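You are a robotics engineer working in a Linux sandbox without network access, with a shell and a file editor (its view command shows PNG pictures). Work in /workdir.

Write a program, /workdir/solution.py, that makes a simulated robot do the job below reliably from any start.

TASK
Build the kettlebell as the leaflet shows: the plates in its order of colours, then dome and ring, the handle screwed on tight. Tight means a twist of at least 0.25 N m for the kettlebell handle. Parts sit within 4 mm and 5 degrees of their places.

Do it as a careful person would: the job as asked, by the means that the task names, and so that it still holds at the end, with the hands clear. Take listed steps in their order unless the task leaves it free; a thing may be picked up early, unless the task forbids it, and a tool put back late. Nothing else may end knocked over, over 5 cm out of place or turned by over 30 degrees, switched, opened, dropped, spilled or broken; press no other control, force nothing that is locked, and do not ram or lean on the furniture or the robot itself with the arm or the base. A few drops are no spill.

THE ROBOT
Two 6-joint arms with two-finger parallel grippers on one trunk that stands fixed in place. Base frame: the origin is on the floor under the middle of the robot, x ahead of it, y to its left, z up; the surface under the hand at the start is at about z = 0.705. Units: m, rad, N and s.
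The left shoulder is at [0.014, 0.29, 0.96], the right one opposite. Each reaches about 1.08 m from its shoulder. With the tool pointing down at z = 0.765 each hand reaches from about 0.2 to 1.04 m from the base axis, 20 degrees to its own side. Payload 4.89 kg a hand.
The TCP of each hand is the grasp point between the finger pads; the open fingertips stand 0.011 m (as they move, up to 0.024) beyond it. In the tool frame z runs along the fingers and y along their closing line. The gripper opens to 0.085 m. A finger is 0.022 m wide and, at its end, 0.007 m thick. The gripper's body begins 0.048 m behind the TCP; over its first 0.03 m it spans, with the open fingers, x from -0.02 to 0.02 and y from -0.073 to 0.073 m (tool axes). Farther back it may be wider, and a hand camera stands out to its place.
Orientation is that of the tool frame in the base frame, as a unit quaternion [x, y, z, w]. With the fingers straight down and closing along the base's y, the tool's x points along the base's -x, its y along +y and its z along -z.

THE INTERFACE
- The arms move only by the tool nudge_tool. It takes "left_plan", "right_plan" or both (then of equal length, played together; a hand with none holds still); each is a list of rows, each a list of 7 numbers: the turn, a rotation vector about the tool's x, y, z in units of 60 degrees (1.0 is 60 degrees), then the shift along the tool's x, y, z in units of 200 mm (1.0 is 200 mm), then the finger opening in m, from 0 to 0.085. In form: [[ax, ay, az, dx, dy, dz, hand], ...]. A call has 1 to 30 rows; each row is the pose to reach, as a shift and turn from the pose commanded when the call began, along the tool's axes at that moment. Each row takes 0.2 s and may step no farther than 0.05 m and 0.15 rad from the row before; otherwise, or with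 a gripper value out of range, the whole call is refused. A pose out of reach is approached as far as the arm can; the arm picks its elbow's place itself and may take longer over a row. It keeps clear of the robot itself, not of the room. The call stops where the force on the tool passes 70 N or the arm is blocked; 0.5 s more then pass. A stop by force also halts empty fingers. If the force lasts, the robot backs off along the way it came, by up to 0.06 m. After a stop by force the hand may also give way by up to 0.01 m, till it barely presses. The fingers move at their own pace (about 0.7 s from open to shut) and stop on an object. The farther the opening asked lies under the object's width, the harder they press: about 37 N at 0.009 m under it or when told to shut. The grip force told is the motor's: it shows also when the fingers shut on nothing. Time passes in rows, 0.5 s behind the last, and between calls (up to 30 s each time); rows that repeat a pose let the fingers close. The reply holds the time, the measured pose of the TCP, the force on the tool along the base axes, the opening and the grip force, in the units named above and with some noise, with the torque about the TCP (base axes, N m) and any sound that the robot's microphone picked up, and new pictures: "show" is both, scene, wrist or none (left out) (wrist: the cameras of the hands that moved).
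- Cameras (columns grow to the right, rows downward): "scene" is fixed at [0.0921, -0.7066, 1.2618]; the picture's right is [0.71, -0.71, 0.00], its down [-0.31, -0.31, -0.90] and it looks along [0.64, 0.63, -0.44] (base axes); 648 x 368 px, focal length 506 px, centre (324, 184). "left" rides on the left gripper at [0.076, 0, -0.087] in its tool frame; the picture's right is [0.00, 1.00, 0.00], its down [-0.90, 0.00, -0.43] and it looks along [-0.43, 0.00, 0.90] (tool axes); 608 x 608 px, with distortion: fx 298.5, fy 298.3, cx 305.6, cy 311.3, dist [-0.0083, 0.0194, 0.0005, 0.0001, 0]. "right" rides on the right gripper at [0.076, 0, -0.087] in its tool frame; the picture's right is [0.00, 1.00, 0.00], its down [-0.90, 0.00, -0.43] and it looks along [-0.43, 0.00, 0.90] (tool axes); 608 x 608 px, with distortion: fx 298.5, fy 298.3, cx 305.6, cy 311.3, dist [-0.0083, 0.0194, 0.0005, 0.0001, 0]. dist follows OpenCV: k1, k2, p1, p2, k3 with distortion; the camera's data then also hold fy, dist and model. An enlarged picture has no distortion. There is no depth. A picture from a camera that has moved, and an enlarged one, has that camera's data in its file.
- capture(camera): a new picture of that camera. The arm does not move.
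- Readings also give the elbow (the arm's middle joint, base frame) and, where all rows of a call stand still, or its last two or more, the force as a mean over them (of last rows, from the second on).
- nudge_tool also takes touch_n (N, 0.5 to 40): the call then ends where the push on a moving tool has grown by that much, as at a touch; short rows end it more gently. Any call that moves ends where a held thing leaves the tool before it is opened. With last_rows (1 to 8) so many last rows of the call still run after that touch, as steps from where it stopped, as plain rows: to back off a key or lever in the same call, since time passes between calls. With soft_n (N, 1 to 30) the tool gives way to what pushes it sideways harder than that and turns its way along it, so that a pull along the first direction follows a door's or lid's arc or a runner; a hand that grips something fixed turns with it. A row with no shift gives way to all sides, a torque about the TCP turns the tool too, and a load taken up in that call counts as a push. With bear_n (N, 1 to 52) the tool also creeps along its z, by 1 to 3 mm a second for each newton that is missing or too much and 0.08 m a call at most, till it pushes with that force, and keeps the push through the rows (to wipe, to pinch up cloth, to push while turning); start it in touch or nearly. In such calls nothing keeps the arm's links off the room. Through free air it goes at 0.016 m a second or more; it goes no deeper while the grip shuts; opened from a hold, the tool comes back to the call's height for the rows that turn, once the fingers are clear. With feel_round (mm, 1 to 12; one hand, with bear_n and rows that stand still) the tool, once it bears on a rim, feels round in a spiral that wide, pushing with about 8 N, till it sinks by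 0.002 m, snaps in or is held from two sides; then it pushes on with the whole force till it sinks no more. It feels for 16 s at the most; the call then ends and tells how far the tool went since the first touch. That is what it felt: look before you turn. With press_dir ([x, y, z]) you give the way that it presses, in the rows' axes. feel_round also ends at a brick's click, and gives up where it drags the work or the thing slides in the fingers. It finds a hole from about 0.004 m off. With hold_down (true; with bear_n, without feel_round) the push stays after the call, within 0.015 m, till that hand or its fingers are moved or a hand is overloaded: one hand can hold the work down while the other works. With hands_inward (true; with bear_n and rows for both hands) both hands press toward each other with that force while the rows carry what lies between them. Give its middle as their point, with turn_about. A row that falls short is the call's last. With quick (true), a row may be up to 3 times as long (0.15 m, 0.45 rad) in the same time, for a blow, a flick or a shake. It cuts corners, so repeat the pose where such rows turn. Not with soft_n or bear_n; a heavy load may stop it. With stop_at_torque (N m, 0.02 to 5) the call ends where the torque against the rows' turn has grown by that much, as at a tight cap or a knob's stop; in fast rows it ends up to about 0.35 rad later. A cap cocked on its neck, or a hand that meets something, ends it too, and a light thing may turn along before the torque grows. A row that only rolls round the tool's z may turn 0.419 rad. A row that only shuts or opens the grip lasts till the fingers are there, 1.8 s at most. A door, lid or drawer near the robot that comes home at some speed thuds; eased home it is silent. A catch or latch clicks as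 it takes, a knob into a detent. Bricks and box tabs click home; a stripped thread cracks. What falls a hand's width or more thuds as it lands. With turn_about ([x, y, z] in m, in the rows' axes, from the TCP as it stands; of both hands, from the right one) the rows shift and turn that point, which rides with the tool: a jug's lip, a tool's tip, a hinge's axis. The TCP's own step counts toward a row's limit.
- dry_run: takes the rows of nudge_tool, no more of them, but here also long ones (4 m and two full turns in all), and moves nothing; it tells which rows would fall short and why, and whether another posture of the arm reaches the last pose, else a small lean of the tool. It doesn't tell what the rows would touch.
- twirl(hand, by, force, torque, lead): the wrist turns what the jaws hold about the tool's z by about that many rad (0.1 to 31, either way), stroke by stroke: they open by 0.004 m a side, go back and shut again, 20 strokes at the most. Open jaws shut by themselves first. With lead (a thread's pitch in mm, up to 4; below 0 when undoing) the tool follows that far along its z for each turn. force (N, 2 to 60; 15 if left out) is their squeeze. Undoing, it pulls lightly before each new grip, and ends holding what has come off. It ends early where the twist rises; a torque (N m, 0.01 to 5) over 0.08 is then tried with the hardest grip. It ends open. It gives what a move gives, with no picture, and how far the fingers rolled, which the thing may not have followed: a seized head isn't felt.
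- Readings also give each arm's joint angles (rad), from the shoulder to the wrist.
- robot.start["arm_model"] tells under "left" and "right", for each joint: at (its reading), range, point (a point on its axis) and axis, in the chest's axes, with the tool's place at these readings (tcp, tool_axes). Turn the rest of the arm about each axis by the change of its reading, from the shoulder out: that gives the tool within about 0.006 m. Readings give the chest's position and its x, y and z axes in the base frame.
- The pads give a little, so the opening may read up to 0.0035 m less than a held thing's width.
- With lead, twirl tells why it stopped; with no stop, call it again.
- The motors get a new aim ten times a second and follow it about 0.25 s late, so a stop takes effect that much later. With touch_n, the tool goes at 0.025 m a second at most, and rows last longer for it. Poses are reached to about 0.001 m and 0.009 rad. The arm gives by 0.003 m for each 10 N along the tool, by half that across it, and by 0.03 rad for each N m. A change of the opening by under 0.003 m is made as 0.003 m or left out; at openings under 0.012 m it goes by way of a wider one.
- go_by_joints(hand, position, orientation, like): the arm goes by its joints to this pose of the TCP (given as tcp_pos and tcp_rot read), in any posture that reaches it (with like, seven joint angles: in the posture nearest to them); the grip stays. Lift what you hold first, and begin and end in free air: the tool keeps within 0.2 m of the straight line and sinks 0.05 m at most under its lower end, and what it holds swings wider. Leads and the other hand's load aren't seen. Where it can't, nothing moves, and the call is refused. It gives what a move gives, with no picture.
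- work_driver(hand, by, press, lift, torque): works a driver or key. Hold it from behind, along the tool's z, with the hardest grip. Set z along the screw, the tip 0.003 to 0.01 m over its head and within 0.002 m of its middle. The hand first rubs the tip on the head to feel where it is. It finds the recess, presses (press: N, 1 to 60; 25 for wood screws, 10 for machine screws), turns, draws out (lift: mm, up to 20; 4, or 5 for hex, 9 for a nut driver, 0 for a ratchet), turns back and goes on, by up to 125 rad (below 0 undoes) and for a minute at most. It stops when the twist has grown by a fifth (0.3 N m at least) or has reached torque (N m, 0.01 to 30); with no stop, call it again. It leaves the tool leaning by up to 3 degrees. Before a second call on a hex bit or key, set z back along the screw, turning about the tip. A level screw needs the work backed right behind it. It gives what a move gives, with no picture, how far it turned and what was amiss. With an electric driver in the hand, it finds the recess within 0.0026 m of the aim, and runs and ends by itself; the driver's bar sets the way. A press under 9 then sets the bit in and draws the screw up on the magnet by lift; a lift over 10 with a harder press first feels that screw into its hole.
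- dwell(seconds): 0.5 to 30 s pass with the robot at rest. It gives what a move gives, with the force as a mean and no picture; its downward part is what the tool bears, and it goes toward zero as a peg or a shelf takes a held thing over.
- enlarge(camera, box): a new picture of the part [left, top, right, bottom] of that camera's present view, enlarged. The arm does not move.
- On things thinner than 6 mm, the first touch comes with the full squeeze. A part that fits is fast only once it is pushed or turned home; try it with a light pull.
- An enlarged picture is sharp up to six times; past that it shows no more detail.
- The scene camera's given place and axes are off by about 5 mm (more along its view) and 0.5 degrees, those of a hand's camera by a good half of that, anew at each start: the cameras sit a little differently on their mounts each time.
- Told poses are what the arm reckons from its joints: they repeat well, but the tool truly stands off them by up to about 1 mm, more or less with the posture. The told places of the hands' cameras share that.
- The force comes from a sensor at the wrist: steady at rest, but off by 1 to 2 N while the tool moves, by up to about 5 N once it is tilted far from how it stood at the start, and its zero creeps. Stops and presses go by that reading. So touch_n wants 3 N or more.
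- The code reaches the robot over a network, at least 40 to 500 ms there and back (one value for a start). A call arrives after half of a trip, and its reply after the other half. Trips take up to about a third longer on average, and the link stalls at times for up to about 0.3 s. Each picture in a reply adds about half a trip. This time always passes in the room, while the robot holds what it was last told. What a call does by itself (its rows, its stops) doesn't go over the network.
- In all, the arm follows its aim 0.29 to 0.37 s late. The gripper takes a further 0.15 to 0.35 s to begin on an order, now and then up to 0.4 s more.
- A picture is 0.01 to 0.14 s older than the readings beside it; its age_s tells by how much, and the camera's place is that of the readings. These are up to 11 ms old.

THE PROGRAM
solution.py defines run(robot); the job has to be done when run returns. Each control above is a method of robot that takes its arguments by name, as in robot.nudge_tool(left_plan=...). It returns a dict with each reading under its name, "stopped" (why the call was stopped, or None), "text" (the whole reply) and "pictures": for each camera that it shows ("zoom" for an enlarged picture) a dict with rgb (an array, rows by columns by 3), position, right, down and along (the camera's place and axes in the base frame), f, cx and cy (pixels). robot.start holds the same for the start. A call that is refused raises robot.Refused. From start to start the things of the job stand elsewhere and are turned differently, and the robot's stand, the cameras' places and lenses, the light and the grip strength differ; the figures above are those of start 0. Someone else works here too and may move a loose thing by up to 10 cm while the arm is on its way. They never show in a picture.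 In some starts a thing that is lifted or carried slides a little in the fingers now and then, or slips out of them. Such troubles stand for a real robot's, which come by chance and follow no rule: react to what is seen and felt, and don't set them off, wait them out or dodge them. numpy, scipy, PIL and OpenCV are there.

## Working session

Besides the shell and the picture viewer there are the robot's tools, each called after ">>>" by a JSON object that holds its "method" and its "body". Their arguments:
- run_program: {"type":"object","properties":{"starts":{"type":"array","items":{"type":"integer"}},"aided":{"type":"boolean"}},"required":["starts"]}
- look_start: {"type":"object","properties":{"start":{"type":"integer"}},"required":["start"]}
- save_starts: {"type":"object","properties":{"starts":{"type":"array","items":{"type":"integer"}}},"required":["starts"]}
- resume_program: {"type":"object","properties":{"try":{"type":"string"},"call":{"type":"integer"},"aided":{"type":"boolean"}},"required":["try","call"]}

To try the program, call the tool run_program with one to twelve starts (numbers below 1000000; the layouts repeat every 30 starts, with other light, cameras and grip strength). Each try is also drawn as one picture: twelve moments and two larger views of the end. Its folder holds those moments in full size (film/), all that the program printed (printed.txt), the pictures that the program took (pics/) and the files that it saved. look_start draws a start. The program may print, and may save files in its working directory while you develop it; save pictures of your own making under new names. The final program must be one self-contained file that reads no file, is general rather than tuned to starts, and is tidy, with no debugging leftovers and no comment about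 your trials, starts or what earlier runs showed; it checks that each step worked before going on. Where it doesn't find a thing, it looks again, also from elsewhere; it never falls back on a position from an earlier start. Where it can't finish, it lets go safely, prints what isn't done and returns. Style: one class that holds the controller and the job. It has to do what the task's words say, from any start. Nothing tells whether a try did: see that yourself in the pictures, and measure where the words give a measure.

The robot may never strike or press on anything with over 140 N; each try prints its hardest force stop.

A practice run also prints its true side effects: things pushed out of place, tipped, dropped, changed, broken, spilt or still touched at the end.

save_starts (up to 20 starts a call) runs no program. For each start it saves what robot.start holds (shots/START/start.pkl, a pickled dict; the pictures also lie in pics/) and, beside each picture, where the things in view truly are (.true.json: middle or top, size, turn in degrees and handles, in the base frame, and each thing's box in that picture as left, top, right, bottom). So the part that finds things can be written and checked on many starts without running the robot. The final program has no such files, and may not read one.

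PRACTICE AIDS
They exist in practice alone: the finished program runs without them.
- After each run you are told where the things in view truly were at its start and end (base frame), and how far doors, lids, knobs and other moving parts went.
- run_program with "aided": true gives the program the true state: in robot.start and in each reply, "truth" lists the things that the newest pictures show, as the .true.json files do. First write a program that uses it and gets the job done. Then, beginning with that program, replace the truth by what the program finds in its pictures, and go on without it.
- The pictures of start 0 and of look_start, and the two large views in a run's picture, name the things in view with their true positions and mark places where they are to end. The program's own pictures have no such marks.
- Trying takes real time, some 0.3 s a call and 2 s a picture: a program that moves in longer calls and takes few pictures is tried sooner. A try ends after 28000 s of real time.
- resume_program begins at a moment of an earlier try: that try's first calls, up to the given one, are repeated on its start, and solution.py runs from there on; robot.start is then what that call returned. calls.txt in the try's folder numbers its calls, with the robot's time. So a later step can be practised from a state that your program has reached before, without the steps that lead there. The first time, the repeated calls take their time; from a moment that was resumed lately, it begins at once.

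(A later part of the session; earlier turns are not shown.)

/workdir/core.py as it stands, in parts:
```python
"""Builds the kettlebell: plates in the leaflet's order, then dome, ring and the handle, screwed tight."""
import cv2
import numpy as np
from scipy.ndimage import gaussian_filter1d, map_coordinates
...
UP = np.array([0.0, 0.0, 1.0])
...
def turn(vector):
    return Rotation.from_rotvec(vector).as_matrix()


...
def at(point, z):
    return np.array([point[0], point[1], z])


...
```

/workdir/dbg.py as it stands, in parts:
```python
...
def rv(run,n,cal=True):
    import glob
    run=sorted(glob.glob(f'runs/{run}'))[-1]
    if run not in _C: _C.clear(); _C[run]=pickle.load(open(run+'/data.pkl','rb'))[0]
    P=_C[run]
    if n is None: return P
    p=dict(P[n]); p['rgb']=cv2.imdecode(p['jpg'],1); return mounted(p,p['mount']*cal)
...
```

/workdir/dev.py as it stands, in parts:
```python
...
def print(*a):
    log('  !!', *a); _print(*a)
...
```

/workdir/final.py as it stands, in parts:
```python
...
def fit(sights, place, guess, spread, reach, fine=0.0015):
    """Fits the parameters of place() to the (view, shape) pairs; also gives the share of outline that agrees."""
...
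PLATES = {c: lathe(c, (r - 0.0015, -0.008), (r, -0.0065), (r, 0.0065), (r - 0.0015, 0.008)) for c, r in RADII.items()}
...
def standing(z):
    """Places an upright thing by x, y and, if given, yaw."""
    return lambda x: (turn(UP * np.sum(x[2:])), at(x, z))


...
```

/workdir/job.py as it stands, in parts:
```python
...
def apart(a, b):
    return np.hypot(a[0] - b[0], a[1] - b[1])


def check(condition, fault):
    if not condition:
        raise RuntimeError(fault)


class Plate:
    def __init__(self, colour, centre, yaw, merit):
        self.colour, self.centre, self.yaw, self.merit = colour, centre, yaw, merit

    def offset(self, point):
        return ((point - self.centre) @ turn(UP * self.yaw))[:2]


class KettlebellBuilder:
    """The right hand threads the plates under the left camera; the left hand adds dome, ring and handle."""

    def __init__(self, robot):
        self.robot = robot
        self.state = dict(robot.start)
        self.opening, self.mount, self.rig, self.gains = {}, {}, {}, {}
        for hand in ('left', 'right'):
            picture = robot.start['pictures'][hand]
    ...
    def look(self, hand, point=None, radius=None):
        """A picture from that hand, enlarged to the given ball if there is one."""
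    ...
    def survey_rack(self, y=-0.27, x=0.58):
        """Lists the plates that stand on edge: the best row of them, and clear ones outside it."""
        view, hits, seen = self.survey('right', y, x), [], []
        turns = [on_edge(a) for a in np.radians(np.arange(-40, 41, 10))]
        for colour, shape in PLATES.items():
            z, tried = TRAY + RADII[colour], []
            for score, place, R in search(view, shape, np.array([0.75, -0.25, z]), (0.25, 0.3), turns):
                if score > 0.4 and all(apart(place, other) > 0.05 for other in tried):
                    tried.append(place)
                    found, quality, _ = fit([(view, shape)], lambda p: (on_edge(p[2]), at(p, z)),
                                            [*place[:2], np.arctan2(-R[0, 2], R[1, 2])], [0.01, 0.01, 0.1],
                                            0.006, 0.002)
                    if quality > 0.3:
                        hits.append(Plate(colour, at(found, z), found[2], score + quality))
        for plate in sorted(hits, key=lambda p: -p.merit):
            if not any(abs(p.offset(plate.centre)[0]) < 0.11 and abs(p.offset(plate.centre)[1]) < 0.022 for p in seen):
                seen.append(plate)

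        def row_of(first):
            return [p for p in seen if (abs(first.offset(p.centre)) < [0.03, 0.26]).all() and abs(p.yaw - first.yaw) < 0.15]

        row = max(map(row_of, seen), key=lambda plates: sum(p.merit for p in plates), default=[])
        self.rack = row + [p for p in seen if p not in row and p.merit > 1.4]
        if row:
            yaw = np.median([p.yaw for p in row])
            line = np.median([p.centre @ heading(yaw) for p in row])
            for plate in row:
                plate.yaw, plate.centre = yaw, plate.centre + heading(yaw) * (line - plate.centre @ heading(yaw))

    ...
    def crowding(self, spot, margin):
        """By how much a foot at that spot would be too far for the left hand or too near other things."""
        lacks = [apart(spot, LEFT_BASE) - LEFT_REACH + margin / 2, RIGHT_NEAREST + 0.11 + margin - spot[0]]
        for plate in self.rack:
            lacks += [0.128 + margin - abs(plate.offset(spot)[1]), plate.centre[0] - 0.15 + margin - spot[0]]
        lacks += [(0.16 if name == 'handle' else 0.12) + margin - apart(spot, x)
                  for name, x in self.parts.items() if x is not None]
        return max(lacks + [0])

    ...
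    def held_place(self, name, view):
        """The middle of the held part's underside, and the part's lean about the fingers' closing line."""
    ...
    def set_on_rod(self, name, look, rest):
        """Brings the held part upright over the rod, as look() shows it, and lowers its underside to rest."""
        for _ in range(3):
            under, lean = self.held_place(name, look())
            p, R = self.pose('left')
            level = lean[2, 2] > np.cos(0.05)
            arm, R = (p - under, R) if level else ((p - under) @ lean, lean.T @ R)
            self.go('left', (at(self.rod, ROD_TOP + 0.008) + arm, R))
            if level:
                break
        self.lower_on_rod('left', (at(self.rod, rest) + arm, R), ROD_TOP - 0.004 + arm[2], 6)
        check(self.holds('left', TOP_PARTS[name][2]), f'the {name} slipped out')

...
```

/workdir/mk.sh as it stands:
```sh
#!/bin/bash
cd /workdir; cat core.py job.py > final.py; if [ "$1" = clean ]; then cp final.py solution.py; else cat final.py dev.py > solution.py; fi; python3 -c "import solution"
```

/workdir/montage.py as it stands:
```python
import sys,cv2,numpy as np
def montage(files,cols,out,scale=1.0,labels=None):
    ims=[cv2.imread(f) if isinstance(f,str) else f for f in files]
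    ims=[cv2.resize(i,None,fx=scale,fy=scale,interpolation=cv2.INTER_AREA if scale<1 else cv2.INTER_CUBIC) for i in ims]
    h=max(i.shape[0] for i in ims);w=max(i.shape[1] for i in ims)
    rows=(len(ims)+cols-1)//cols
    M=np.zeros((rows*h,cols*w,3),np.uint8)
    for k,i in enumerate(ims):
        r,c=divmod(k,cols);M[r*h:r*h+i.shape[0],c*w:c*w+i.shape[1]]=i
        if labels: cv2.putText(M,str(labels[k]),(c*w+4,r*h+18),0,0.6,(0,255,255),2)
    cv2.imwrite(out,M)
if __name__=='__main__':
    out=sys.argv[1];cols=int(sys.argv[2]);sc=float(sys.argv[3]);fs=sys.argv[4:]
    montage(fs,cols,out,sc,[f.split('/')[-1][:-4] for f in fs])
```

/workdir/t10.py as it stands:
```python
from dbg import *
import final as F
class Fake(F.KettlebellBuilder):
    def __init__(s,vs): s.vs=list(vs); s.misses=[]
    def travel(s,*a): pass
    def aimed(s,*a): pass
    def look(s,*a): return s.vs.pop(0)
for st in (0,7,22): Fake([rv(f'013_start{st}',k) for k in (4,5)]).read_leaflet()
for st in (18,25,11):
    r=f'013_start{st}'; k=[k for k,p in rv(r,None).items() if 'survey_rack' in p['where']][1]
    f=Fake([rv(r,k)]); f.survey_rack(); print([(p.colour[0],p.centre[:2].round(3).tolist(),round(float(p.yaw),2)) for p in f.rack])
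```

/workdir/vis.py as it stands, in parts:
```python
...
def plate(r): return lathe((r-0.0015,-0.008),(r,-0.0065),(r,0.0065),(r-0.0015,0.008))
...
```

>>> {"method": "run_program", "body": {"starts": [0,7,9,16,22,18,25,1,4,6,8,10], "aided": true}}

```text
start 0: the program ran to its end; ended at 92 s after 36 calls; force stops 0; side effects: none; picture: runs/015_start0/film.png
truly, at the start (base frame, m): kettlebell foot middle [0.759, -0.113, 0.802], turned -74.0 degrees; weight plate middle [0.752, -0.258, 0.778], turned -90.0 degrees; weight plate middle [0.752, -0.297, 0.764], turned -90.0 degrees; weight plate middle [0.752, -0.336, 0.781], turned -90.0 degrees; weight plate middle [0.752, -0.375, 0.772], turned -90.0 degrees; weight plate middle [0.752, -0.414, 0.764], turned -90.0 degrees; weight plate middle [0.752, -0.453, 0.778], turned -90.0 degrees; weight plate middle [0.752, -0.492, 0.772], turned -90.0 degrees; kettlebell dome middle [0.718, 0.283, 0.724], turned -78.0 degrees; lock ring middle [0.718, 0.135, 0.715], turned -78.0 degrees; kettlebell handle middle [0.805, 0.184, 0.767], turned -78.0 degrees; plate tray middle [0.752, -0.375, 0.725], turned -90.0 degrees; handle tray middle [0.758, 0.215, 0.716], turned -78.0 degrees
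truly, at the end (base frame, m): kettlebell foot middle [0.724, -0.068, 0.802], turned -74.0 degrees; weight plate middle [0.752, -0.258, 0.778], turned -90.0 degrees; weight plate middle [0.752, -0.297, 0.764], turned -90.0 degrees; weight plate middle [0.752, -0.336, 0.781], turned -90.0 degrees; weight plate middle [0.752, -0.375, 0.772], turned -90.0 degrees; weight plate middle [0.752, -0.414, 0.764], turned -90.0 degrees; weight plate middle [0.752, -0.453, 0.778], turned -90.0 degrees; weight plate middle [0.752, -0.492, 0.772], turned -90.0 degrees; kettlebell dome middle [0.718, 0.283, 0.724], turned -78.0 degrees; lock ring middle [0.718, 0.135, 0.715], turned -78.0 degrees; kettlebell handle middle [0.805, 0.184, 0.767], turned -78.0 degrees; handle tray middle [0.758, 0.215, 0.716], turned -78.0 degrees
The leaflet shows: yellow, green, blue, red, blue, green, yellow
ution.py", line 1004, in g
    CK[b.robot.n] = pickle.dumps({k: v for k, v in vars(b).items() if k not in ('robot', 'state', 'rig')} | {'rig': {h: dict(v, rgb=np.zeros((608, 608, 0))) for h, v in b.rig.items()}})
                    ~~~~~~~~~~~~^^^^^^^^^^^^^^^^^^^^^^^^^^^^^^^^^^^^^^^^^^^^^^^^^^^^^^^^^^^^^^^^^^^^^^^^^^^^^^^^^^^^^^^^^^^^^^^^^^^^^^^^^^^^^^^^^^^^^^^^^^^^^^^^^^^^^^^^^^^^^^^^^^^^^^^^^
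_pickle.PicklingError: Can't pickle <class '<run_path>.Plate'>: import of module '<run_path>' failed

start 7: the program ran to its end; ended at 70 s after 24 calls; force stops 0; side effects: none; picture: runs/015_start7/film.png
truly, at the start (base frame, m): kettlebell foot middle [0.873, 0.011, 0.802], turned -88.0 degrees; weight plate middle [0.837, -0.157, 0.778], turned -86.0 degrees; weight plate middle [0.84, -0.196, 0.764], turned -86.0 degrees; weight plate middle [0.843, -0.235, 0.781], turned -86.0 degrees; weight plate middle [0.845, -0.274, 0.772], turned -86.0 degrees; weight plate middle [0.848, -0.313, 0.764], turned -86.0 degrees; weight plate middle [0.851, -0.352, 0.778], turned -86.0 degrees; weight plate middle [0.853, -0.391, 0.772], turned -86.0 degrees; kettlebell dome middle [0.856, 0.368, 0.724], turned -105.0 degrees; lock ring middle [0.789, 0.235, 0.715], turned -105.0 degrees; kettlebell handle middle [0.889, 0.24, 0.767], turned -105.0 degrees; plate tray middle [0.845, -0.274, 0.725], turned -86.0 degrees
truly, at the end (base frame, m): kettlebell foot middle [0.706, 0.036, 0.802], turned -87.0 degrees; weight plate middle [0.837, -0.157, 0.778], turned -86.0 degrees; weight plate middle [0.84, -0.196, 0.764], turned -86.0 degrees; weight plate middle [0.843, -0.235, 0.781], turned -86.0 degrees; weight plate middle [0.845, -0.274, 0.772], turned -86.0 degrees; weight plate middle [0.848, -0.313, 0.764], turned -86.0 degrees; weight plate middle [0.851, -0.352, 0.778], turned -86.0 degrees; weight plate middle [0.853, -0.391, 0.772], turned -86.0 degrees; kettlebell dome middle [0.856, 0.368, 0.724], turned -105.0 degrees; lock ring middle [0.789, 0.235, 0.715], turned -105.0 degrees; kettlebell handle middle [0.889, 0.24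, 0.767], turned -105.0 degrees; plate tray middle [0.845, -0.274, 0.725], turned -86.0 degrees
The leaflet shows: yellow, green, blue, red, blue, green, yellow
Trouble with finding the foot: the foot is not where it was seen.
ution.py", line 1004, in g
    CK[b.robot.n] = pickle.dumps({k: v for k, v in vars(b).items() if k not in ('robot', 'state', 'rig')} | {'rig': {h: dict(v, rgb=np.zeros((608, 608, 0))) for h, v in b.rig.items()}})
                    ~~~~~~~~~~~~^^^^^^^^^^^^^^^^^^^^^^^^^^^^^^^^^^^^^^^^^^^^^^^^^^^^^^^^^^^^^^^^^^^^^^^^^^^^^^^^^^^^^^^^^^^^^^^^^^^^^^^^^^^^^^^^^^^^^^^^^^^^^^^^^^^^^^^^^^^^^^^^^^^^^^^^^
_pickle.PicklingError: Can't pickle <class '<run_path>.Plate'>: import of module '<run_path>' failed

start 9: the program ran to its end; ended at 66 s after 28 calls; force stops 0; side effects: none; picture: runs/015_start9/film.png
truly, at the start (base frame, m): kettlebell foot middle [0.794, 0.017, 0.802], turned -97.0 degrees; weight plate middle [0.802, -0.158, 0.778], turned -90.0 degrees; weight plate middle [0.802, -0.197, 0.764], turned -90.0 degrees; weight plate middle [0.802, -0.236, 0.781], turned -90.0 degrees; weight plate middle [0.802, -0.275, 0.772], turned -90.0 degrees; weight plate middle [0.802, -0.314, 0.764], turned -90.0 degrees; weight plate middle [0.802, -0.353, 0.778], turned -90.0 degrees; weight plate middle [0.802, -0.392, 0.772], turned -90.0 degrees; kettlebell dome middle [0.8, 0.405, 0.724], turned -100.0 degrees; lock ring middle [0.746, 0.267, 0.715], turned -100.0 degrees; kettlebell handle middle [0.845, 0.28, 0.767], turned -100.0 degrees; plate tray middle [0.802, -0.275, 0.725], turned -90.0 degrees; handle tray middle [0.812, 0.326, 0.716], turned -100.0 degrees
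truly, at the end (base frame, m): kettlebell foot middle [0.794, 0.017, 0.802], turned -97.0 degrees; weight plate middle [0.802, -0.158, 0.778], turned -90.0 degrees; weight plate middle [0.802, -0.197, 0.764], turned -90.0 degrees; weight plate middle [0.802, -0.236, 0.781], turned -90.0 degrees; weight plate middle [0.802, -0.275, 0.772], turned -90.0 degrees; weight plate middle [0.802, -0.314, 0.764], turned -90.0 degrees; weight plate middle [0.802, -0.353, 0.778], turned -90.0 degrees; weight plate middle [0.802, -0.392, 0.772], turned -90.0 degrees; kettlebell dome middle [0.8, 0.405, 0.724], turned -100.0 degrees; lock ring middle [0.746, 0.267, 0.715], turned -100.0 degrees; kettlebell handle middle [0.845, 0.28, 0.767], turned -100.0 degrees; handle tray middle [0.812, 0.326, 0.716], turned -100.0 degrees
The leaflet shows: yellow, green, blue, red, blue, green, yellow
ution.py", line 1004, in g
    CK[b.robot.n] = pickle.dumps({k: v for k, v in vars(b).items() if k not in ('robot', 'state', 'rig')} | {'rig': {h: dict(v, rgb=np.zeros((608, 608, 0))) for h, v in b.rig.items()}})
                    ~~~~~~~~~~~~^^^^^^^^^^^^^^^^^^^^^^^^^^^^^^^^^^^^^^^^^^^^^^^^^^^^^^^^^^^^^^^^^^^^^^^^^^^^^^^^^^^^^^^^^^^^^^^^^^^^^^^^^^^^^^^^^^^^^^^^^^^^^^^^^^^^^^^^^^^^^^^^^^^^^^^^^
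_pickle.PicklingError: Can't pickle <class '<run_path>.Plate'>: import of module '<run_path>' failed

start 16: the program ran to its end; ended at 98 s after 36 calls; force stops 0; side effects: none; picture: runs/015_start16/film.png
truly, at the start (base frame, m): kettlebell foot middle [0.849, 0.002, 0.802], turned -66.0 degrees; weight plate middle [0.852, -0.158, 0.778], turned -90.0 degrees; weight plate middle [0.852, -0.197, 0.764], turned -90.0 degrees; weight plate middle [0.852, -0.236, 0.781], turned -90.0 degrees; weight plate middle [0.852, -0.275, 0.772], turned -90.0 degrees; weight plate middle [0.852, -0.314, 0.764], turned -90.0 degrees; weight plate middle [0.852, -0.353, 0.778], turned -90.0 degrees; weight plate middle [0.852, -0.392, 0.772], turned -90.0 degrees; kettlebell dome middle [0.848, 0.376, 0.724], turned -101.0 degrees; lock ring middle [0.792, 0.239, 0.715], turned -101.0 degrees; kettlebell handle middle [0.891, 0.251, 0.767], turned -101.0 degrees; plate tray middle [0.852, -0.275, 0.725], turned -90.0 degrees
truly, at the end (base frame, m): kettlebell foot middle [0.791, 0.034, 0.802], turned -68.0 degrees; weight plate middle [0.852, -0.158, 0.778], turned -90.0 degrees; weight plate middle [0.852, -0.197, 0.764], turned -90.0 degrees; weight plate middle [0.852, -0.236, 0.781], turned -90.0 degrees; weight plate middle [0.852, -0.275, 0.772], turned -90.0 degrees; weight plate middle [0.852, -0.314, 0.764], turned -90.0 degrees; weight plate middle [0.852, -0.353, 0.778], turned -90.0 degrees; weight plate middle [0.852, -0.392, 0.772], turned -90.0 degrees; kettlebell dome middle [0.848, 0.376, 0.724], turned -101.0 degrees; lock ring middle [0.792, 0.239, 0.715], turned -101.0 degrees; kettlebell handle middle [0.891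, 0.251, 0.767], turned -101.0 degrees; handle tray middle [0.859, 0.298, 0.716], turned -101.0 degrees
The leaflet shows: yellow, green, blue, red, blue, green, yellow
ution.py", line 1004, in g
    CK[b.robot.n] = pickle.dumps({k: v for k, v in vars(b).items() if k not in ('robot', 'state', 'rig')} | {'rig': {h: dict(v, rgb=np.zeros((608, 608, 0))) for h, v in b.rig.items()}})
                    ~~~~~~~~~~~~^^^^^^^^^^^^^^^^^^^^^^^^^^^^^^^^^^^^^^^^^^^^^^^^^^^^^^^^^^^^^^^^^^^^^^^^^^^^^^^^^^^^^^^^^^^^^^^^^^^^^^^^^^^^^^^^^^^^^^^^^^^^^^^^^^^^^^^^^^^^^^^^^^^^^^^^^
_pickle.PicklingError: Can't pickle <class '<run_path>.Plate'>: import of module '<run_path>' failed

start 22: the program ran to its end; ended at 104 s after 36 calls; force stops 0; side effects: none; picture: runs/015_start22/film.png
truly, at the start (base frame, m): kettlebell foot middle [0.84, 0.084, 0.802], turned -77.0 degrees; weight plate middle [0.824, -0.112, 0.778], turned -73.0 degrees; weight plate middle [0.836, -0.149, 0.764], turned -73.0 degrees; weight plate middle [0.847, -0.186, 0.781], turned -73.0 degrees; weight plate middle [0.859, -0.223, 0.772], turned -73.0 degrees; weight plate middle [0.87, -0.261, 0.764], turned -73.0 degrees; weight plate middle [0.882, -0.298, 0.778], turned -73.0 degrees; weight plate middle [0.893, -0.335, 0.772], turned -73.0 degrees; kettlebell dome middle [0.814, 0.404, 0.724], turned -85.0 degrees; lock ring middle [0.798, 0.257, 0.715], turned -85.0 degrees; kettlebell handle middle [0.89, 0.296, 0.767], turned -85.0 degrees; handle tray middle [0.846, 0.332, 0.716], turned -85.0 degrees
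truly, at the end (base frame, m): kettlebell foot middle [0.822, 0.086, 0.802], turned -77.0 degrees; weight plate middle [0.824, -0.112, 0.778], turned -73.0 degrees; weight plate middle [0.836, -0.149, 0.764], turned -73.0 degrees; weight plate middle [0.847, -0.186, 0.781], turned -73.0 degrees; weight plate middle [0.859, -0.223, 0.772], turned -73.0 degrees; weight plate middle [0.87, -0.261, 0.764], turned -73.0 degrees; weight plate middle [0.882, -0.298, 0.778], turned -73.0 degrees; weight plate middle [0.893, -0.335, 0.772], turned -73.0 degrees; kettlebell dome middle [0.814, 0.404, 0.724], turned -85.0 degrees; lock ring middle [0.798, 0.257, 0.715], turned -85.0 degrees; kettlebell handle middle [0.89, 0.296, 0.767], turned -85.0 degrees; handle tray middle [0.846, 0.332, 0.716], turned -85.0 degrees
The leaflet shows: yellow, green, blue, red, blue, green, yellow
ution.py", line 1004, in g
    CK[b.robot.n] = pickle.dumps({k: v for k, v in vars(b).items() if k not in ('robot', 'state', 'rig')} | {'rig': {h: dict(v, rgb=np.zeros((608, 608, 0))) for h, v in b.rig.items()}})
                    ~~~~~~~~~~~~^^^^^^^^^^^^^^^^^^^^^^^^^^^^^^^^^^^^^^^^^^^^^^^^^^^^^^^^^^^^^^^^^^^^^^^^^^^^^^^^^^^^^^^^^^^^^^^^^^^^^^^^^^^^^^^^^^^^^^^^^^^^^^^^^^^^^^^^^^^^^^^^^^^^^^^^^
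_pickle.PicklingError: Can't pickle <class '<run_path>.Plate'>: import of module '<run_path>' failed

start 18: the program ran to its end; ended at 66 s after 28 calls; force stops 0; side effects: none; picture: runs/015_start18/film.png
truly, at the start (base frame, m): kettlebell foot middle [0.628, 0.068, 0.802], turned -102.0 degrees; weight plate middle [0.652, -0.108, 0.778], turned -90.0 degrees; weight plate middle [0.652, -0.147, 0.764], turned -90.0 degrees; weight plate middle [0.652, -0.186, 0.781], turned -90.0 degrees; weight plate middle [0.652, -0.225, 0.772], turned -90.0 degrees; weight plate middle [0.652, -0.264, 0.764], turned -90.0 degrees; weight plate middle [0.652, -0.303, 0.778], turned -90.0 degrees; weight plate middle [0.652, -0.342, 0.772], turned -90.0 degrees; kettlebell dome middle [0.691, 0.414, 0.724], turned -109.0 degrees; lock ring middle [0.615, 0.286, 0.715], turned -109.0 degrees; kettlebell handle middle [0.715, 0.284, 0.767], turned -109.0 degrees; plate tray middle [0.652, -0.225, 0.725], turned -90.0 degrees; handle tray middle [0.69, 0.335, 0.716], turned -109.0 degrees; coffee mill middle [0.79, -0.57, 0.788], turned -90.0 degrees; coffee mill drawer middle [0.768, -0.57, 0.737], slid to 0.0 (shut 0.0, open 0.075)
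truly, at the end (base frame, m): kettlebell foot middle [0.628, 0.068, 0.802], turned -102.0 degrees; weight plate middle [0.652, -0.108, 0.778], turned -90.0 degrees; weight plate middle [0.652, -0.147, 0.764], turned -90.0 degrees; weight plate middle [0.652, -0.186, 0.781], turned -90.0 degrees; weight plate middle [0.652, -0.225, 0.772], turned -90.0 degrees; weight plate middle [0.652, -0.264, 0.764], turned -90.0 degrees; weight plate middle [0.652, -0.303, 0.778], turned -90.0 degrees; weight plate middle [0.652, -0.342, 0.772], turned -90.0 degrees; kettlebell dome middle [0.691, 0.414, 0.724], turned -109.0 degrees; lock ring middle [0.615, 0.286, 0.715], turned -109.0 degrees; kettlebell handle middle [0.715, 0.284, 0.767], turned -109.0 degrees; handle tray middle [0.69, 0.335, 0.716], turned -109.0 degrees; plate tray middle [0.652, -0.225, 0.725], turned -90.0 degrees
truly, parts that move: coffee mill drawer slides from 0 (shut) to 75 (open) mm: 0 at the start, 0 to 0 on the way, 0 at the end; coffee mill crank turns from 0 (shut) to 360 (open) degrees: 0 at the start, 0 to 0 on the way, 0 at the end
The leaflet shows: yellow, green, blue, red, blue, green, yellow
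ution.py", line 1004, in g
    CK[b.robot.n] = pickle.dumps({k: v for k, v in vars(b).items() if k not in ('robot', 'state', 'rig')} | {'rig': {h: dict(v, rgb=np.zeros((608, 608, 0))) for h, v in b.rig.items()}})
                    ~~~~~~~~~~~~^^^^^^^^^^^^^^^^^^^^^^^^^^^^^^^^^^^^^^^^^^^^^^^^^^^^^^^^^^^^^^^^^^^^^^^^^^^^^^^^^^^^^^^^^^^^^^^^^^^^^^^^^^^^^^^^^^^^^^^^^^^^^^^^^^^^^^^^^^^^^^^^^^^^^^^^^
_pickle.PicklingError: Can't pickle <class '<run_path>.Plate'>: import of module '<run_path>' failed

start 25: the program ran to its end; ended at 101 s after 36 calls; force stops 0; side effects: none; picture: runs/015_start25/film.png
truly, at the start (base frame, m): kettlebell foot middle [0.856, 0.006, 0.802], turned -117.0 degrees; weight plate middle [0.852, -0.158, 0.778], turned -90.0 degrees; weight plate middle [0.852, -0.197, 0.764], turned -90.0 degrees; weight plate middle [0.852, -0.236, 0.781], turned -90.0 degrees; weight plate middle [0.852, -0.275, 0.772], turned -90.0 degrees; weight plate middle [0.852, -0.314, 0.764], turned -90.0 degrees; weight plate middle [0.852, -0.353, 0.778], turned -90.0 degrees; weight plate middle [0.852, -0.392, 0.772], turned -90.0 degrees; kettlebell dome middle [0.879, 0.348, 0.724], turned -103.0 degrees; lock ring middle [0.817, 0.214, 0.715], turned -103.0 degrees; kettlebell handle middle [0.916, 0.221, 0.767], turned -103.0 degrees
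truly, at the end (base frame, m): kettlebell foot middle [0.792, 0.04, 0.802], turned -117.0 degrees; weight plate middle [0.852, -0.158, 0.778], turned -90.0 degrees; weight plate middle [0.852, -0.197, 0.764], turned -90.0 degrees; weight plate middle [0.852, -0.236, 0.781], turned -90.0 degrees; weight plate middle [0.852, -0.275, 0.772], turned -90.0 degrees; weight plate middle [0.852, -0.314, 0.764], turned -90.0 degrees; weight plate middle [0.852, -0.353, 0.778], turned -90.0 degrees; weight plate middle [0.852, -0.392, 0.772], turned -90.0 degrees; kettlebell dome middle [0.879, 0.348, 0.724], turned -103.0 degrees; lock ring middle [0.817, 0.214, 0.715], turned -103.0 degrees; kettlebell handle middle [0.916, 0.221, 0.767], turned -103.0 degrees; handle tray middle [0.886, 0.269, 0.716], turned -103.0 degrees
The leaflet shows: yellow, green, blue, red, blue, green, yellow
ution.py", line 1004, in g
    CK[b.robot.n] = pickle.dumps({k: v for k, v in vars(b).items() if k not in ('robot', 'state', 'rig')} | {'rig': {h: dict(v, rgb=np.zeros((608, 608, 0))) for h, v in b.rig.items()}})
                    ~~~~~~~~~~~~^^^^^^^^^^^^^^^^^^^^^^^^^^^^^^^^^^^^^^^^^^^^^^^^^^^^^^^^^^^^^^^^^^^^^^^^^^^^^^^^^^^^^^^^^^^^^^^^^^^^^^^^^^^^^^^^^^^^^^^^^^^^^^^^^^^^^^^^^^^^^^^^^^^^^^^^^
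_pickle.PicklingError: Can't pickle <class '<run_path>.Plate'>: import of module '<run_path>' failed

start 1: the program ran to its end; ended at 67 s after 28 calls; force stops 0; side effects: none; picture: runs/015_start1/film.png
truly, at the start (base frame, m): kettlebell foot middle [0.791, 0.108, 0.802], turned -106.0 degrees; weight plate middle [0.802, -0.058, 0.778], turned -90.0 degrees; weight plate middle [0.802, -0.097, 0.764], turned -90.0 degrees; weight plate middle [0.802, -0.136, 0.781], turned -90.0 degrees; weight plate middle [0.802, -0.175, 0.772], turned -90.0 degrees; weight plate middle [0.802, -0.214, 0.764], turned -90.0 degrees; weight plate middle [0.802, -0.253, 0.778], turned -90.0 degrees; weight plate middle [0.802, -0.292, 0.772], turned -90.0 degrees; kettlebell dome middle [0.763, 0.469, 0.724], turned -99.0 degrees; lock ring middle [0.71, 0.331, 0.715], turned -99.0 degrees; kettlebell handle middle [0.808, 0.345, 0.767], turned -99.0 degrees; handle tray middle [0.775, 0.391, 0.716], turned -99.0 degrees
truly, at the end (base frame, m): kettlebell foot middle [0.791, 0.108, 0.802], turned -106.0 degrees; weight plate middle [0.802, -0.058, 0.778], turned -90.0 degrees; weight plate middle [0.802, -0.097, 0.764], turned -90.0 degrees; weight plate middle [0.802, -0.136, 0.781], turned -90.0 degrees; weight plate middle [0.802, -0.175, 0.772], turned -90.0 degrees; weight plate middle [0.802, -0.214, 0.764], turned -90.0 degrees; weight plate middle [0.802, -0.253, 0.778], turned -90.0 degrees; weight plate middle [0.802, -0.292, 0.772], turned -90.0 degrees; kettlebell dome middle [0.763, 0.469, 0.724], turned -99.0 degrees; lock ring middle [0.71, 0.331, 0.715], turned -99.0 degrees; kettlebell handle middle [0.808, 0.345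, 0.767], turned -99.0 degrees; handle tray middle [0.775, 0.391, 0.716], turned -99.0 degrees
The leaflet shows: yellow, green, blue, red, blue, green, yellow
ution.py", line 1004, in g
    CK[b.robot.n] = pickle.dumps({k: v for k, v in vars(b).items() if k not in ('robot', 'state', 'rig')} | {'rig': {h: dict(v, rgb=np.zeros((608, 608, 0))) for h, v in b.rig.items()}})
                    ~~~~~~~~~~~~^^^^^^^^^^^^^^^^^^^^^^^^^^^^^^^^^^^^^^^^^^^^^^^^^^^^^^^^^^^^^^^^^^^^^^^^^^^^^^^^^^^^^^^^^^^^^^^^^^^^^^^^^^^^^^^^^^^^^^^^^^^^^^^^^^^^^^^^^^^^^^^^^^^^^^^^^
_pickle.PicklingError: Can't pickle <class '<run_path>.Plate'>: import of module '<run_path>' failed

start 4: the program ran to its end; ended at 48 s after 16 calls; force stops 0; side effects: none; picture: runs/015_start4/film.png
truly, at the start (base frame, m): kettlebell foot middle [0.728, -0.025, 0.802], turned -95.0 degrees; weight plate middle [0.754, -0.207, 0.778], turned -89.0 degrees; weight plate middle [0.755, -0.246, 0.764], turned -89.0 degrees; weight plate middle [0.755, -0.285, 0.781], turned -89.0 degrees; weight plate middle [0.756, -0.324, 0.772], turned -89.0 degrees; weight plate middle [0.756, -0.363, 0.764], turned -89.0 degrees; weight plate middle [0.757, -0.402, 0.778], turned -89.0 degrees; weight plate middle [0.757, -0.441, 0.772], turned -89.0 degrees; kettlebell dome middle [0.75, 0.327, 0.724], turned -93.0 degrees; lock ring middle [0.713, 0.183, 0.715], turned -93.0 degrees; kettlebell handle middle [0.809, 0.209, 0.767], turned -93.0 degrees; plate tray middle [0.756, -0.324, 0.725], turned -89.0 degrees; handle tray middle [0.771, 0.251, 0.716], turned -93.0 degrees
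truly, at the end (base frame, m): kettlebell foot middle [0.698, 0.038, 0.802], turned -92.0 degrees; weight plate middle [0.754, -0.207, 0.778], turned -89.0 degrees; weight plate middle [0.755, -0.246, 0.764], turned -89.0 degrees; weight plate middle [0.755, -0.285, 0.781], turned -89.0 degrees; weight plate middle [0.756, -0.324, 0.772], turned -89.0 degrees; weight plate middle [0.756, -0.363, 0.764], turned -89.0 degrees; weight plate middle [0.757, -0.402, 0.778], turned -89.0 degrees; weight plate middle [0.757, -0.441, 0.772], turned -89.0 degrees; kettlebell dome middle [0.75, 0.327, 0.724], turned -93.0 degrees; lock ring middle [0.713, 0.183, 0.715], turned -93.0 degrees; kettlebell handle middle [0.809, 0.209, 0.767], turned -93.0 degrees; plate tray middle [0.756, -0.324, 0.725], turned -89.0 degrees
The leaflet shows: yellow, green, blue, red, blue, green, yellow
Trouble with finding the foot: the foot is not where it was seen.
ution.py", line 1004, in g
    CK[b.robot.n] = pickle.dumps({k: v for k, v in vars(b).items() if k not in ('robot', 'state', 'rig')} | {'rig': {h: dict(v, rgb=np.zeros((608, 608, 0))) for h, v in b.rig.items()}})
                    ~~~~~~~~~~~~^^^^^^^^^^^^^^^^^^^^^^^^^^^^^^^^^^^^^^^^^^^^^^^^^^^^^^^^^^^^^^^^^^^^^^^^^^^^^^^^^^^^^^^^^^^^^^^^^^^^^^^^^^^^^^^^^^^^^^^^^^^^^^^^^^^^^^^^^^^^^^^^^^^^^^^^^
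_pickle.PicklingError: Can't pickle <class '<run_path>.Plate'>: import of module '<run_path>' failed

start 6: the program ran to its end; ended at 65 s after 28 calls; force stops 0; side effects: none; picture: runs/015_start6/film.png
truly, at the start (base frame, m): kettlebell foot middle [0.718, 0.089, 0.802], turned -96.0 degrees; weight plate middle [0.657, -0.059, 0.778], turned -82.0 degrees; weight plate middle [0.663, -0.098, 0.764], turned -82.0 degrees; weight plate middle [0.668, -0.136, 0.781], turned -82.0 degrees; weight plate middle [0.673, -0.175, 0.772], turned -82.0 degrees; weight plate middle [0.678, -0.213, 0.764], turned -82.0 degrees; weight plate middle [0.683, -0.252, 0.778], turned -82.0 degrees; weight plate middle [0.689, -0.291, 0.772], turned -82.0 degrees; kettlebell dome middle [0.723, 0.489, 0.724], turned -103.0 degrees; lock ring middle [0.662, 0.354, 0.715], turned -103.0 degrees; kettlebell handle middle [0.761, 0.362, 0.767], turned -103.0 degrees; plate tray middle [0.673, -0.175, 0.725], turned -82.0 degrees; handle tray middle [0.731, 0.41, 0.716], turned -103.0 degrees
truly, at the end (base frame, m): kettlebell foot middle [0.718, 0.089, 0.802], turned -96.0 degrees; weight plate middle [0.657, -0.059, 0.778], turned -82.0 degrees; weight plate middle [0.663, -0.098, 0.764], turned -82.0 degrees; weight plate middle [0.668, -0.136, 0.781], turned -82.0 degrees; weight plate middle [0.673, -0.175, 0.772], turned -82.0 degrees; weight plate middle [0.678, -0.213, 0.764], turned -82.0 degrees; weight plate middle [0.683, -0.252, 0.778], turned -82.0 degrees; weight plate middle [0.689, -0.291, 0.772], turned -82.0 degrees; kettlebell dome middle [0.723, 0.489, 0.724], turned -103.0 degrees; lock ring middle [0.662, 0.354,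 0.715], turned -103.0 degrees; kettlebell handle middle [0.761, 0.362, 0.767], turned -103.0 degrees; handle tray middle [0.731, 0.41, 0.716], turned -103.0 degrees; plate tray middle [0.673, -0.175, 0.725], turned -82.0 degrees
truly, parts that move: coffee mill crank turns from 0 (shut) to 360 (open) degrees: 0 at the start, 0 to 0 on the way, 0 at the end; coffee mill drawer slides from 0 (shut) to 75 (open) mm: 0 at the start, 0 to 0 on the way, 0 at the end
The leaflet shows: yellow, green, blue, red, blue, green, yellow
ution.py", line 1004, in g
    CK[b.robot.n] = pickle.dumps({k: v for k, v in vars(b).items() if k not in ('robot', 'state', 'rig')} | {'rig': {h: dict(v, rgb=np.zeros((608, 608, 0))) for h, v in b.rig.items()}})
                    ~~~~~~~~~~~~^^^^^^^^^^^^^^^^^^^^^^^^^^^^^^^^^^^^^^^^^^^^^^^^^^^^^^^^^^^^^^^^^^^^^^^^^^^^^^^^^^^^^^^^^^^^^^^^^^^^^^^^^^^^^^^^^^^^^^^^^^^^^^^^^^^^^^^^^^^^^^^^^^^^^^^^^
_pickle.PicklingError: Can't pickle <class '<run_path>.Plate'>: import of module '<run_path>' failed

start 8: the program ran to its end; ended at 65 s after 28 calls; force stops 0; side effects: none; picture: runs/015_start8/film.png
truly, at the start (base frame, m): kettlebell foot middle [0.765, 0.09, 0.802], turned -87.0 degrees; weight plate middle [0.737, -0.059, 0.778], turned -96.0 degrees; weight plate middle [0.733, -0.097, 0.764], turned -96.0 degrees; weight plate middle [0.728, -0.136, 0.781], turned -96.0 degrees; weight plate middle [0.724, -0.175, 0.772], turned -96.0 degrees; weight plate middle [0.72, -0.214, 0.764], turned -96.0 degrees; weight plate middle [0.716, -0.253, 0.778], turned -96.0 degrees; weight plate middle [0.711, -0.291, 0.772], turned -96.0 degrees; kettlebell dome middle [0.789, 0.436, 0.724], turned -115.0 degrees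; lock ring middle [0.7, 0.317, 0.715], turned -115.0 degrees; kettlebell handle middle [0.798, 0.304, 0.767], turned -115.0 degrees; plate tray middle [0.724, -0.175, 0.725], turned -96.0 degrees; handle tray middle [0.779, 0.357, 0.716], turned -115.0 degrees; coffee mill crank middle [0.89, -0.587, 0.903], turned to 0.0 degrees (shut 0.0, open 360.0)
truly, at the end (base frame, m): kettlebell foot middle [0.765, 0.09, 0.802], turned -87.0 degrees; weight plate middle [0.737, -0.059, 0.778], turned -96.0 degrees; weight plate middle [0.733, -0.097, 0.764], turned -96.0 degrees; weight plate middle [0.728, -0.136, 0.781], turned -96.0 degrees; weight plate middle [0.724, -0.175, 0.772], turned -96.0 degrees; weight plate middle [0.72, -0.214, 0.764], turned -96.0 degrees; weight plate middle [0.716, -0.253, 0.778], turned -96.0 degrees; weight plate middle [0.711, -0.291, 0.772], turned -96.0 degrees; kettlebell dome middle [0.789, 0.436, 0.724], turned -115.0 degrees; lock ring middle [0.7, 0.317, 0.715], turned -115.0 degrees; kettlebell handle middle [0.798, 0.304, 0.767], turned -115.0 degrees; handle tray middle [0.779, 0.357, 0.716], turned -115.0 degrees; plate tray middle [0.724, -0.175, 0.725], turned -96.0 degrees
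truly, parts that move: coffee mill crank turns from 0 (shut) to 360 (open) degrees: 0 at the start, 0 to 0 on the way, 0 at the end
The leaflet shows: yellow, green, blue, red, blue, green, yellow
ution.py", line 1004, in g
    CK[b.robot.n] = pickle.dumps({k: v for k, v in vars(b).items() if k not in ('robot', 'state', 'rig')} | {'rig': {h: dict(v, rgb=np.zeros((608, 608, 0))) for h, v in b.rig.items()}})
                    ~~~~~~~~~~~~^^^^^^^^^^^^^^^^^^^^^^^^^^^^^^^^^^^^^^^^^^^^^^^^^^^^^^^^^^^^^^^^^^^^^^^^^^^^^^^^^^^^^^^^^^^^^^^^^^^^^^^^^^^^^^^^^^^^^^^^^^^^^^^^^^^^^^^^^^^^^^^^^^^^^^^^^
_pickle.PicklingError: Can't pickle <class '<run_path>.Plate'>: import of module '<run_path>' failed

start 10: the program ran to its end; ended at 67 s after 28 calls; force stops 0; side effects: none; picture: runs/015_start10/film.png
truly, at the start (base frame, m): kettlebell foot middle [0.701, -0.098, 0.802], turned -109.0 degrees; weight plate middle [0.67, -0.259, 0.778], turned -86.0 degrees; weight plate middle [0.673, -0.297, 0.764], turned -86.0 degrees; weight plate middle [0.676, -0.336, 0.781], turned -86.0 degrees; weight plate middle [0.679, -0.375, 0.772], turned -86.0 degrees; weight plate middle [0.682, -0.414, 0.764], turned -86.0 degrees; weight plate middle [0.685, -0.453, 0.778], turned -86.0 degrees; weight plate middle [0.688, -0.492, 0.772], turned -86.0 degrees; kettlebell dome middle [0.705, 0.255, 0.724], turned -96.0 degrees; lock ring middle [0.659, 0.114, 0.715], turned -96.0 degrees; kettlebell handle middle [0.756, 0.133, 0.767], turned -96.0 degrees; handle tray middle [0.721, 0.177, 0.716], turned -96.0 degrees; plate tray middle [0.679, -0.375, 0.725], turned -86.0 degrees
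truly, at the end (base frame, m): kettlebell foot middle [0.701, -0.098, 0.802], turned -109.0 degrees; weight plate middle [0.67, -0.259, 0.778], turned -86.0 degrees; weight plate middle [0.673, -0.297, 0.764], turned -86.0 degrees; weight plate middle [0.676, -0.336, 0.781], turned -86.0 degrees; weight plate middle [0.679, -0.375, 0.772], turned -86.0 degrees; weight plate middle [0.682, -0.414, 0.764], turned -86.0 degrees; weight plate middle [0.685, -0.453, 0.778], turned -86.0 degrees; weight plate middle [0.688, -0.492, 0.772], turned -86.0 degrees; kettlebell dome middle [0.705, 0.255, 0.724], turned -96.0 degrees; lock ring middle [0.659, 0.114, 0.715], turned -96.0 degrees; kettlebell handle middle [0.756, 0.133, 0.767], turned -96.0 degrees; handle tray middle [0.721, 0.177, 0.716], turned -96.0 degrees; plate tray middle [0.679, -0.375, 0.725], turned -86.0 degrees
The leaflet shows: yellow, green, blue, red, blue, green, yellow
ution.py", line 1004, in g
    CK[b.robot.n] = pickle.dumps({k: v for k, v in vars(b).items() if k not in ('robot', 'state', 'rig')} | {'rig': {h: dict(v, rgb=np.zeros((608, 608, 0))) for h, v in b.rig.items()}})
                    ~~~~~~~~~~~~^^^^^^^^^^^^^^^^^^^^^^^^^^^^^^^^^^^^^^^^^^^^^^^^^^^^^^^^^^^^^^^^^^^^^^^^^^^^^^^^^^^^^^^^^^^^^^^^^^^^^^^^^^^^^^^^^^^^^^^^^^^^^^^^^^^^^^^^^^^^^^^^^^^^^^^^^
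_pickle.PicklingError: Can't pickle <class '<run_path>.Plate'>: import of module '<run_path>' failed
```

```bash
cd /workdir; python3 - <<'EOF'
s=open('job.py').read()
i=s.index('class Plate:'); j=s.index('class KettlebellBuilder')
s=s[:i]+s[j:]
s=s.replace('''def check(condition, fault):''','''def offset(plate, point):
    """How far the point lies from a plate on edge: along the plate and across it."""
    return abs((point - plate.centre) @ turn(UP * plate.yaw))[:2]


def check(condition, fault):''')
s=s.replace("hits.append(Plate(colour, at(found, z), found[2], score + quality))","hits.append(Record(colour=colour, centre=at(found, z), yaw=found[2], merit=score + quality))")
s=s.replace("if not any(abs(p.offset(plate.centre)[0]) < 0.11 and abs(p.offset(plate.centre)[1]) < 0.022 for p in seen):","if not any(all(offset(p, plate.centre) < [0.11, 0.022]) for p in seen):")
s=s.replace("if (abs(first.offset(p.centre)) < [0.03, 0.26]).all() and","if all(offset(first, p.centre) < [0.03, 0.26]) and")
s=s.replace("abs(plate.offset(spot)[1])","offset(plate, spot)[1]")
s=s.replace("self.rack = row + [p for p in seen if p not in row and p.merit > 1.4]","self.rack = [p for p in seen if p.merit > 1.4 or any(p is member for member in row)]")
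open('job.py','w').write(s)
c=open('core.py').read()
c=c.replace('import cv2\n','from types import SimpleNamespace as Record\n\nimport cv2\n',1)
open('core.py','w').write(c)
EOF
./mk.sh; python3 t10.py | tail -1; for s in 7 4; do grep -E "TRUTH foot|!!|====|make_room" runs/015_start$s/log.txt | cut -c1-170; done
```

```text
[('b', [0.758, -0.304], -0.02), ('g', [0.757, -0.341], -0.02), ('g', [0.76, -0.222], -0.02), ('y', [0.759, -0.261], -0.02), ('b', [0.762, -0.109], -0.02), ('r', [0.76, -0.183], -0.02), ('y', [0.761, -0.143], -0.02)]
#4 capture left read_leaflet TRUTH foot[0.873, 0.011, 0.802] y-88 t0; plate0.139[0.837, -0.157, 0.778] y-86 t90; plate0.111[0.84, -0.196, 0.764] y-86 t90; plate0.145[0.84
  !! The leaflet shows: yellow, green, blue, red, blue, green, yellow
==== set_up() after call 5; rod None mounts [0. 0. 0. 0. 0. 0.] [0. 0. 0. 0. 0. 0.]
#12 [34] r travel<make_room<set_up p [0.7067 0.0094 0.9297] F [-2.8 -5.8 -2.1] M [ 0.13 -0.32  0.86] op 0.04 q6 0.115 
#13 capture right make_room<set_up TRUTH tray[0.861, 0.289, 0.716] y-105 t0
     fit make_room dark [0.8726 0.0088] q=0.74
#14 [45] r ease<make_room<set_up p [0.8744 0.009  0.7904] F [-3.4 -5.7 -2.6] M [ 0.11 -0.4   0.84] op 0.04 q6 0.079 
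#15 [47] r set_fingers<grasp<make_room<set_up p [0.8744 0.0105 0.7902] F [-2.8 -1.2 -1.7] M [ 0.1  -0.57  0.81] op 0.0116 q6 0.08 
#16 [52] r make_room<set_up p [0.8014 0.0483 0.7902] F [ -2.1  -5.6 -13.4] M [ 0.1  -0.23  0.8 ] op 0.0116 q6 0.103 
#17 [53] r set_fingers<make_room<set_up p [0.8005 0.0487 0.7903] F [-2.3 -6.1 -2.2] M [ 0.14 -0.33  0.88] op 0.04 q6 0.103 
#18 [57] r ease<make_room<set_up p [0.7404 0.0497 0.7899] F [-2.2 -5.4 -2.2] M [ 0.12 -0.31  0.78] op 0.04 q6 0.119 
#19 [59] r make_room<set_up p [0.6501 0.0492 0.9503] F [-2.9 -5.1 -2.5] M [ 0.12 -0.38  0.74] op 0.04 q6 0.14 
#22 enlarge left set_up TRUTH foot[0.706, 0.036, 0.802] y-87 t0
  !! Trouble with finding the foot: the foot is not where it was seen.
==== set_up() after call 24; rod [0.8003 0.0498 0.    ] mounts [0. 0. 0. 0. 0. 0.] [0. 0. 0. 0. 0. 0.]
#4 capture left read_leaflet TRUTH foot[0.728, -0.025, 0.802] y-95 t0; plate0.139[0.754, -0.207, 0.778] y-89 t90; plate0.111[0.755, -0.246, 0.764] y-89 t90; plate0.145[0.
  !! The leaflet shows: yellow, green, blue, red, blue, green, yellow
==== set_up() after call 5; rod None mounts [0. 0. 0. 0. 0. 0.] [0. 0. 0. 0. 0. 0.]
#14 enlarge left set_up TRUTH foot[0.698, 0.038, 0.802] y-92 t0; tray[0.771, 0.251, 0.716] y-93 t0
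  !! Trouble with finding the foot: the foot is not where it was seen.
==== set_up() after call 16; rod [ 0.7263 -0.0248  0.    ] mounts [0. 0. 0. 0. 0. 0.] [0. 0. 0. 0. 0. 0.]
```

```bash
cd /workdir; python3 - <<'EOF'
from dbg import *
import final as F
ims=[];lab=[]
for run in ['013_start5','013_start13','013_start26']:
    P=rv(run,None)
    ks=[k for k,p in P.items() if p['where']=='add_cap']
    for k,(shape,z) in zip(ks,[(F.PLATES['yellow'],0.831),(F.DOME,0.839)]):
        v=rv(run,k); rod=P[k]['rod']
        for sh,zz in ((shape,z),(F.PLATES['red'],0.783),(F.PLATES['yellow'],0.831)):
            x,q,found=fit([(v,sh)],F.standing(zz),rod[:2],[0.01]*2,0.006,0.003)
            print(run,k,sh['tone'],((x-rod[:2])*1000).round(1),round(q,2))
        ims.append(np.ascontiguousarray(v['rgb'][...,::-1])); lab.append(f'{run} {k}')
montage(ims[:4],4,'tmp/a.png',0.65,lab[:4])
EOF
```

```text
013_start5 192 yellow [ 1.1 -1. ] 0.53
013_start5 192 red [-0.2 -0.4] 0.43
013_start5 192 yellow [ 1.1 -1. ] 0.53
013_start5 212 dark [ 0.7 -0.7] 0.79
013_start5 212 red [-0.2 -0.4] 0.4
013_start5 212 yellow [ 1.  -0.9] 0.75
013_start13 211 yellow [ 0.5 -0.1] 0.5
013_start13 211 red [ 0.2 -1.5] 0.4
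013_start13 211 yellow [ 0.5 -0.1] 0.5
013_start13 231 dark [ 0.9 -0.3] 0.78
013_start13 231 red [ 0.3 -1.5] 0.38
013_start13 231 yellow [ 0.7 -0.1] 0.81
013_start26 185 yellow [-0.7 -1. ] 0.51
013_start26 185 red [ 0.9 -0.6] 0.41
013_start26 185 yellow [-0.7 -1. ] 0.51
013_start26 205 dark [ 0.4 -0.6] 0.79
013_start26 205 red [ 0.8 -0.5] 0.41
013_start26 205 yellow [-0.9 -0.9] 0.82
```

View /workdir/tmp/a.png

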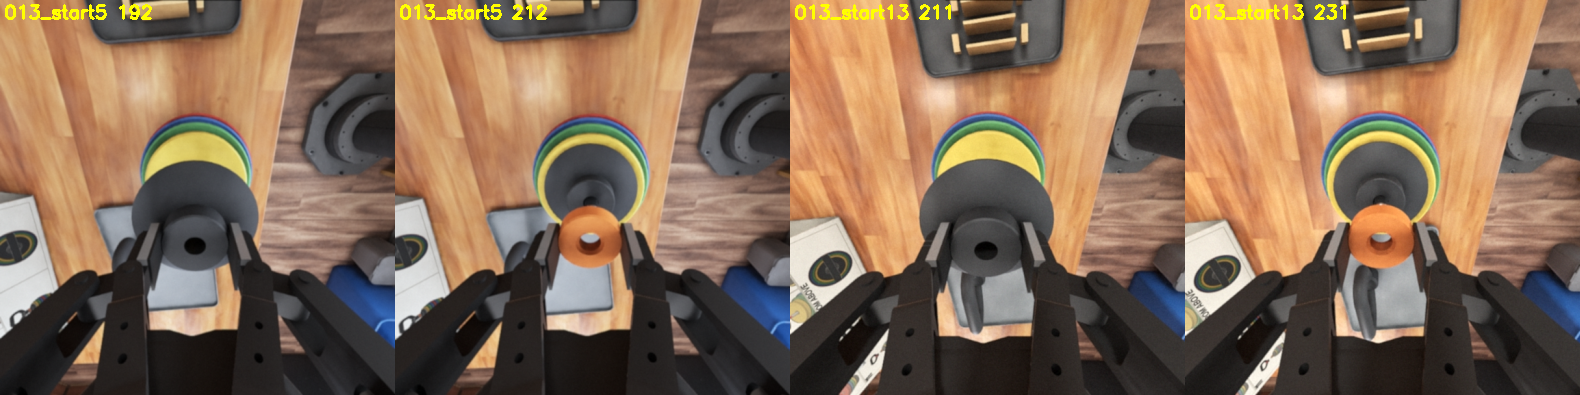

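```bash
cd /workdir; python3 - <<'EOF'
s=open('job.py').read()
a="""            under, lean = self.held_place(name, look())
"""
assert a in s
s=s.replace(a,"""            view = look()
            place, quality, _ = fit([(view, self.top[0])], standing(self.top[1]), self.rod[:2], [0.01] * 2, 0.006, 0.003)
            check(quality > 0.25 and apart(place, self.rod) < 0.004, 'the stack is not where it was seen')
            under, lean = self.held_place(name, view)
""")
open('job.py','w').write(s)
EOF
./mk.sh
```

```text
(no output)
```

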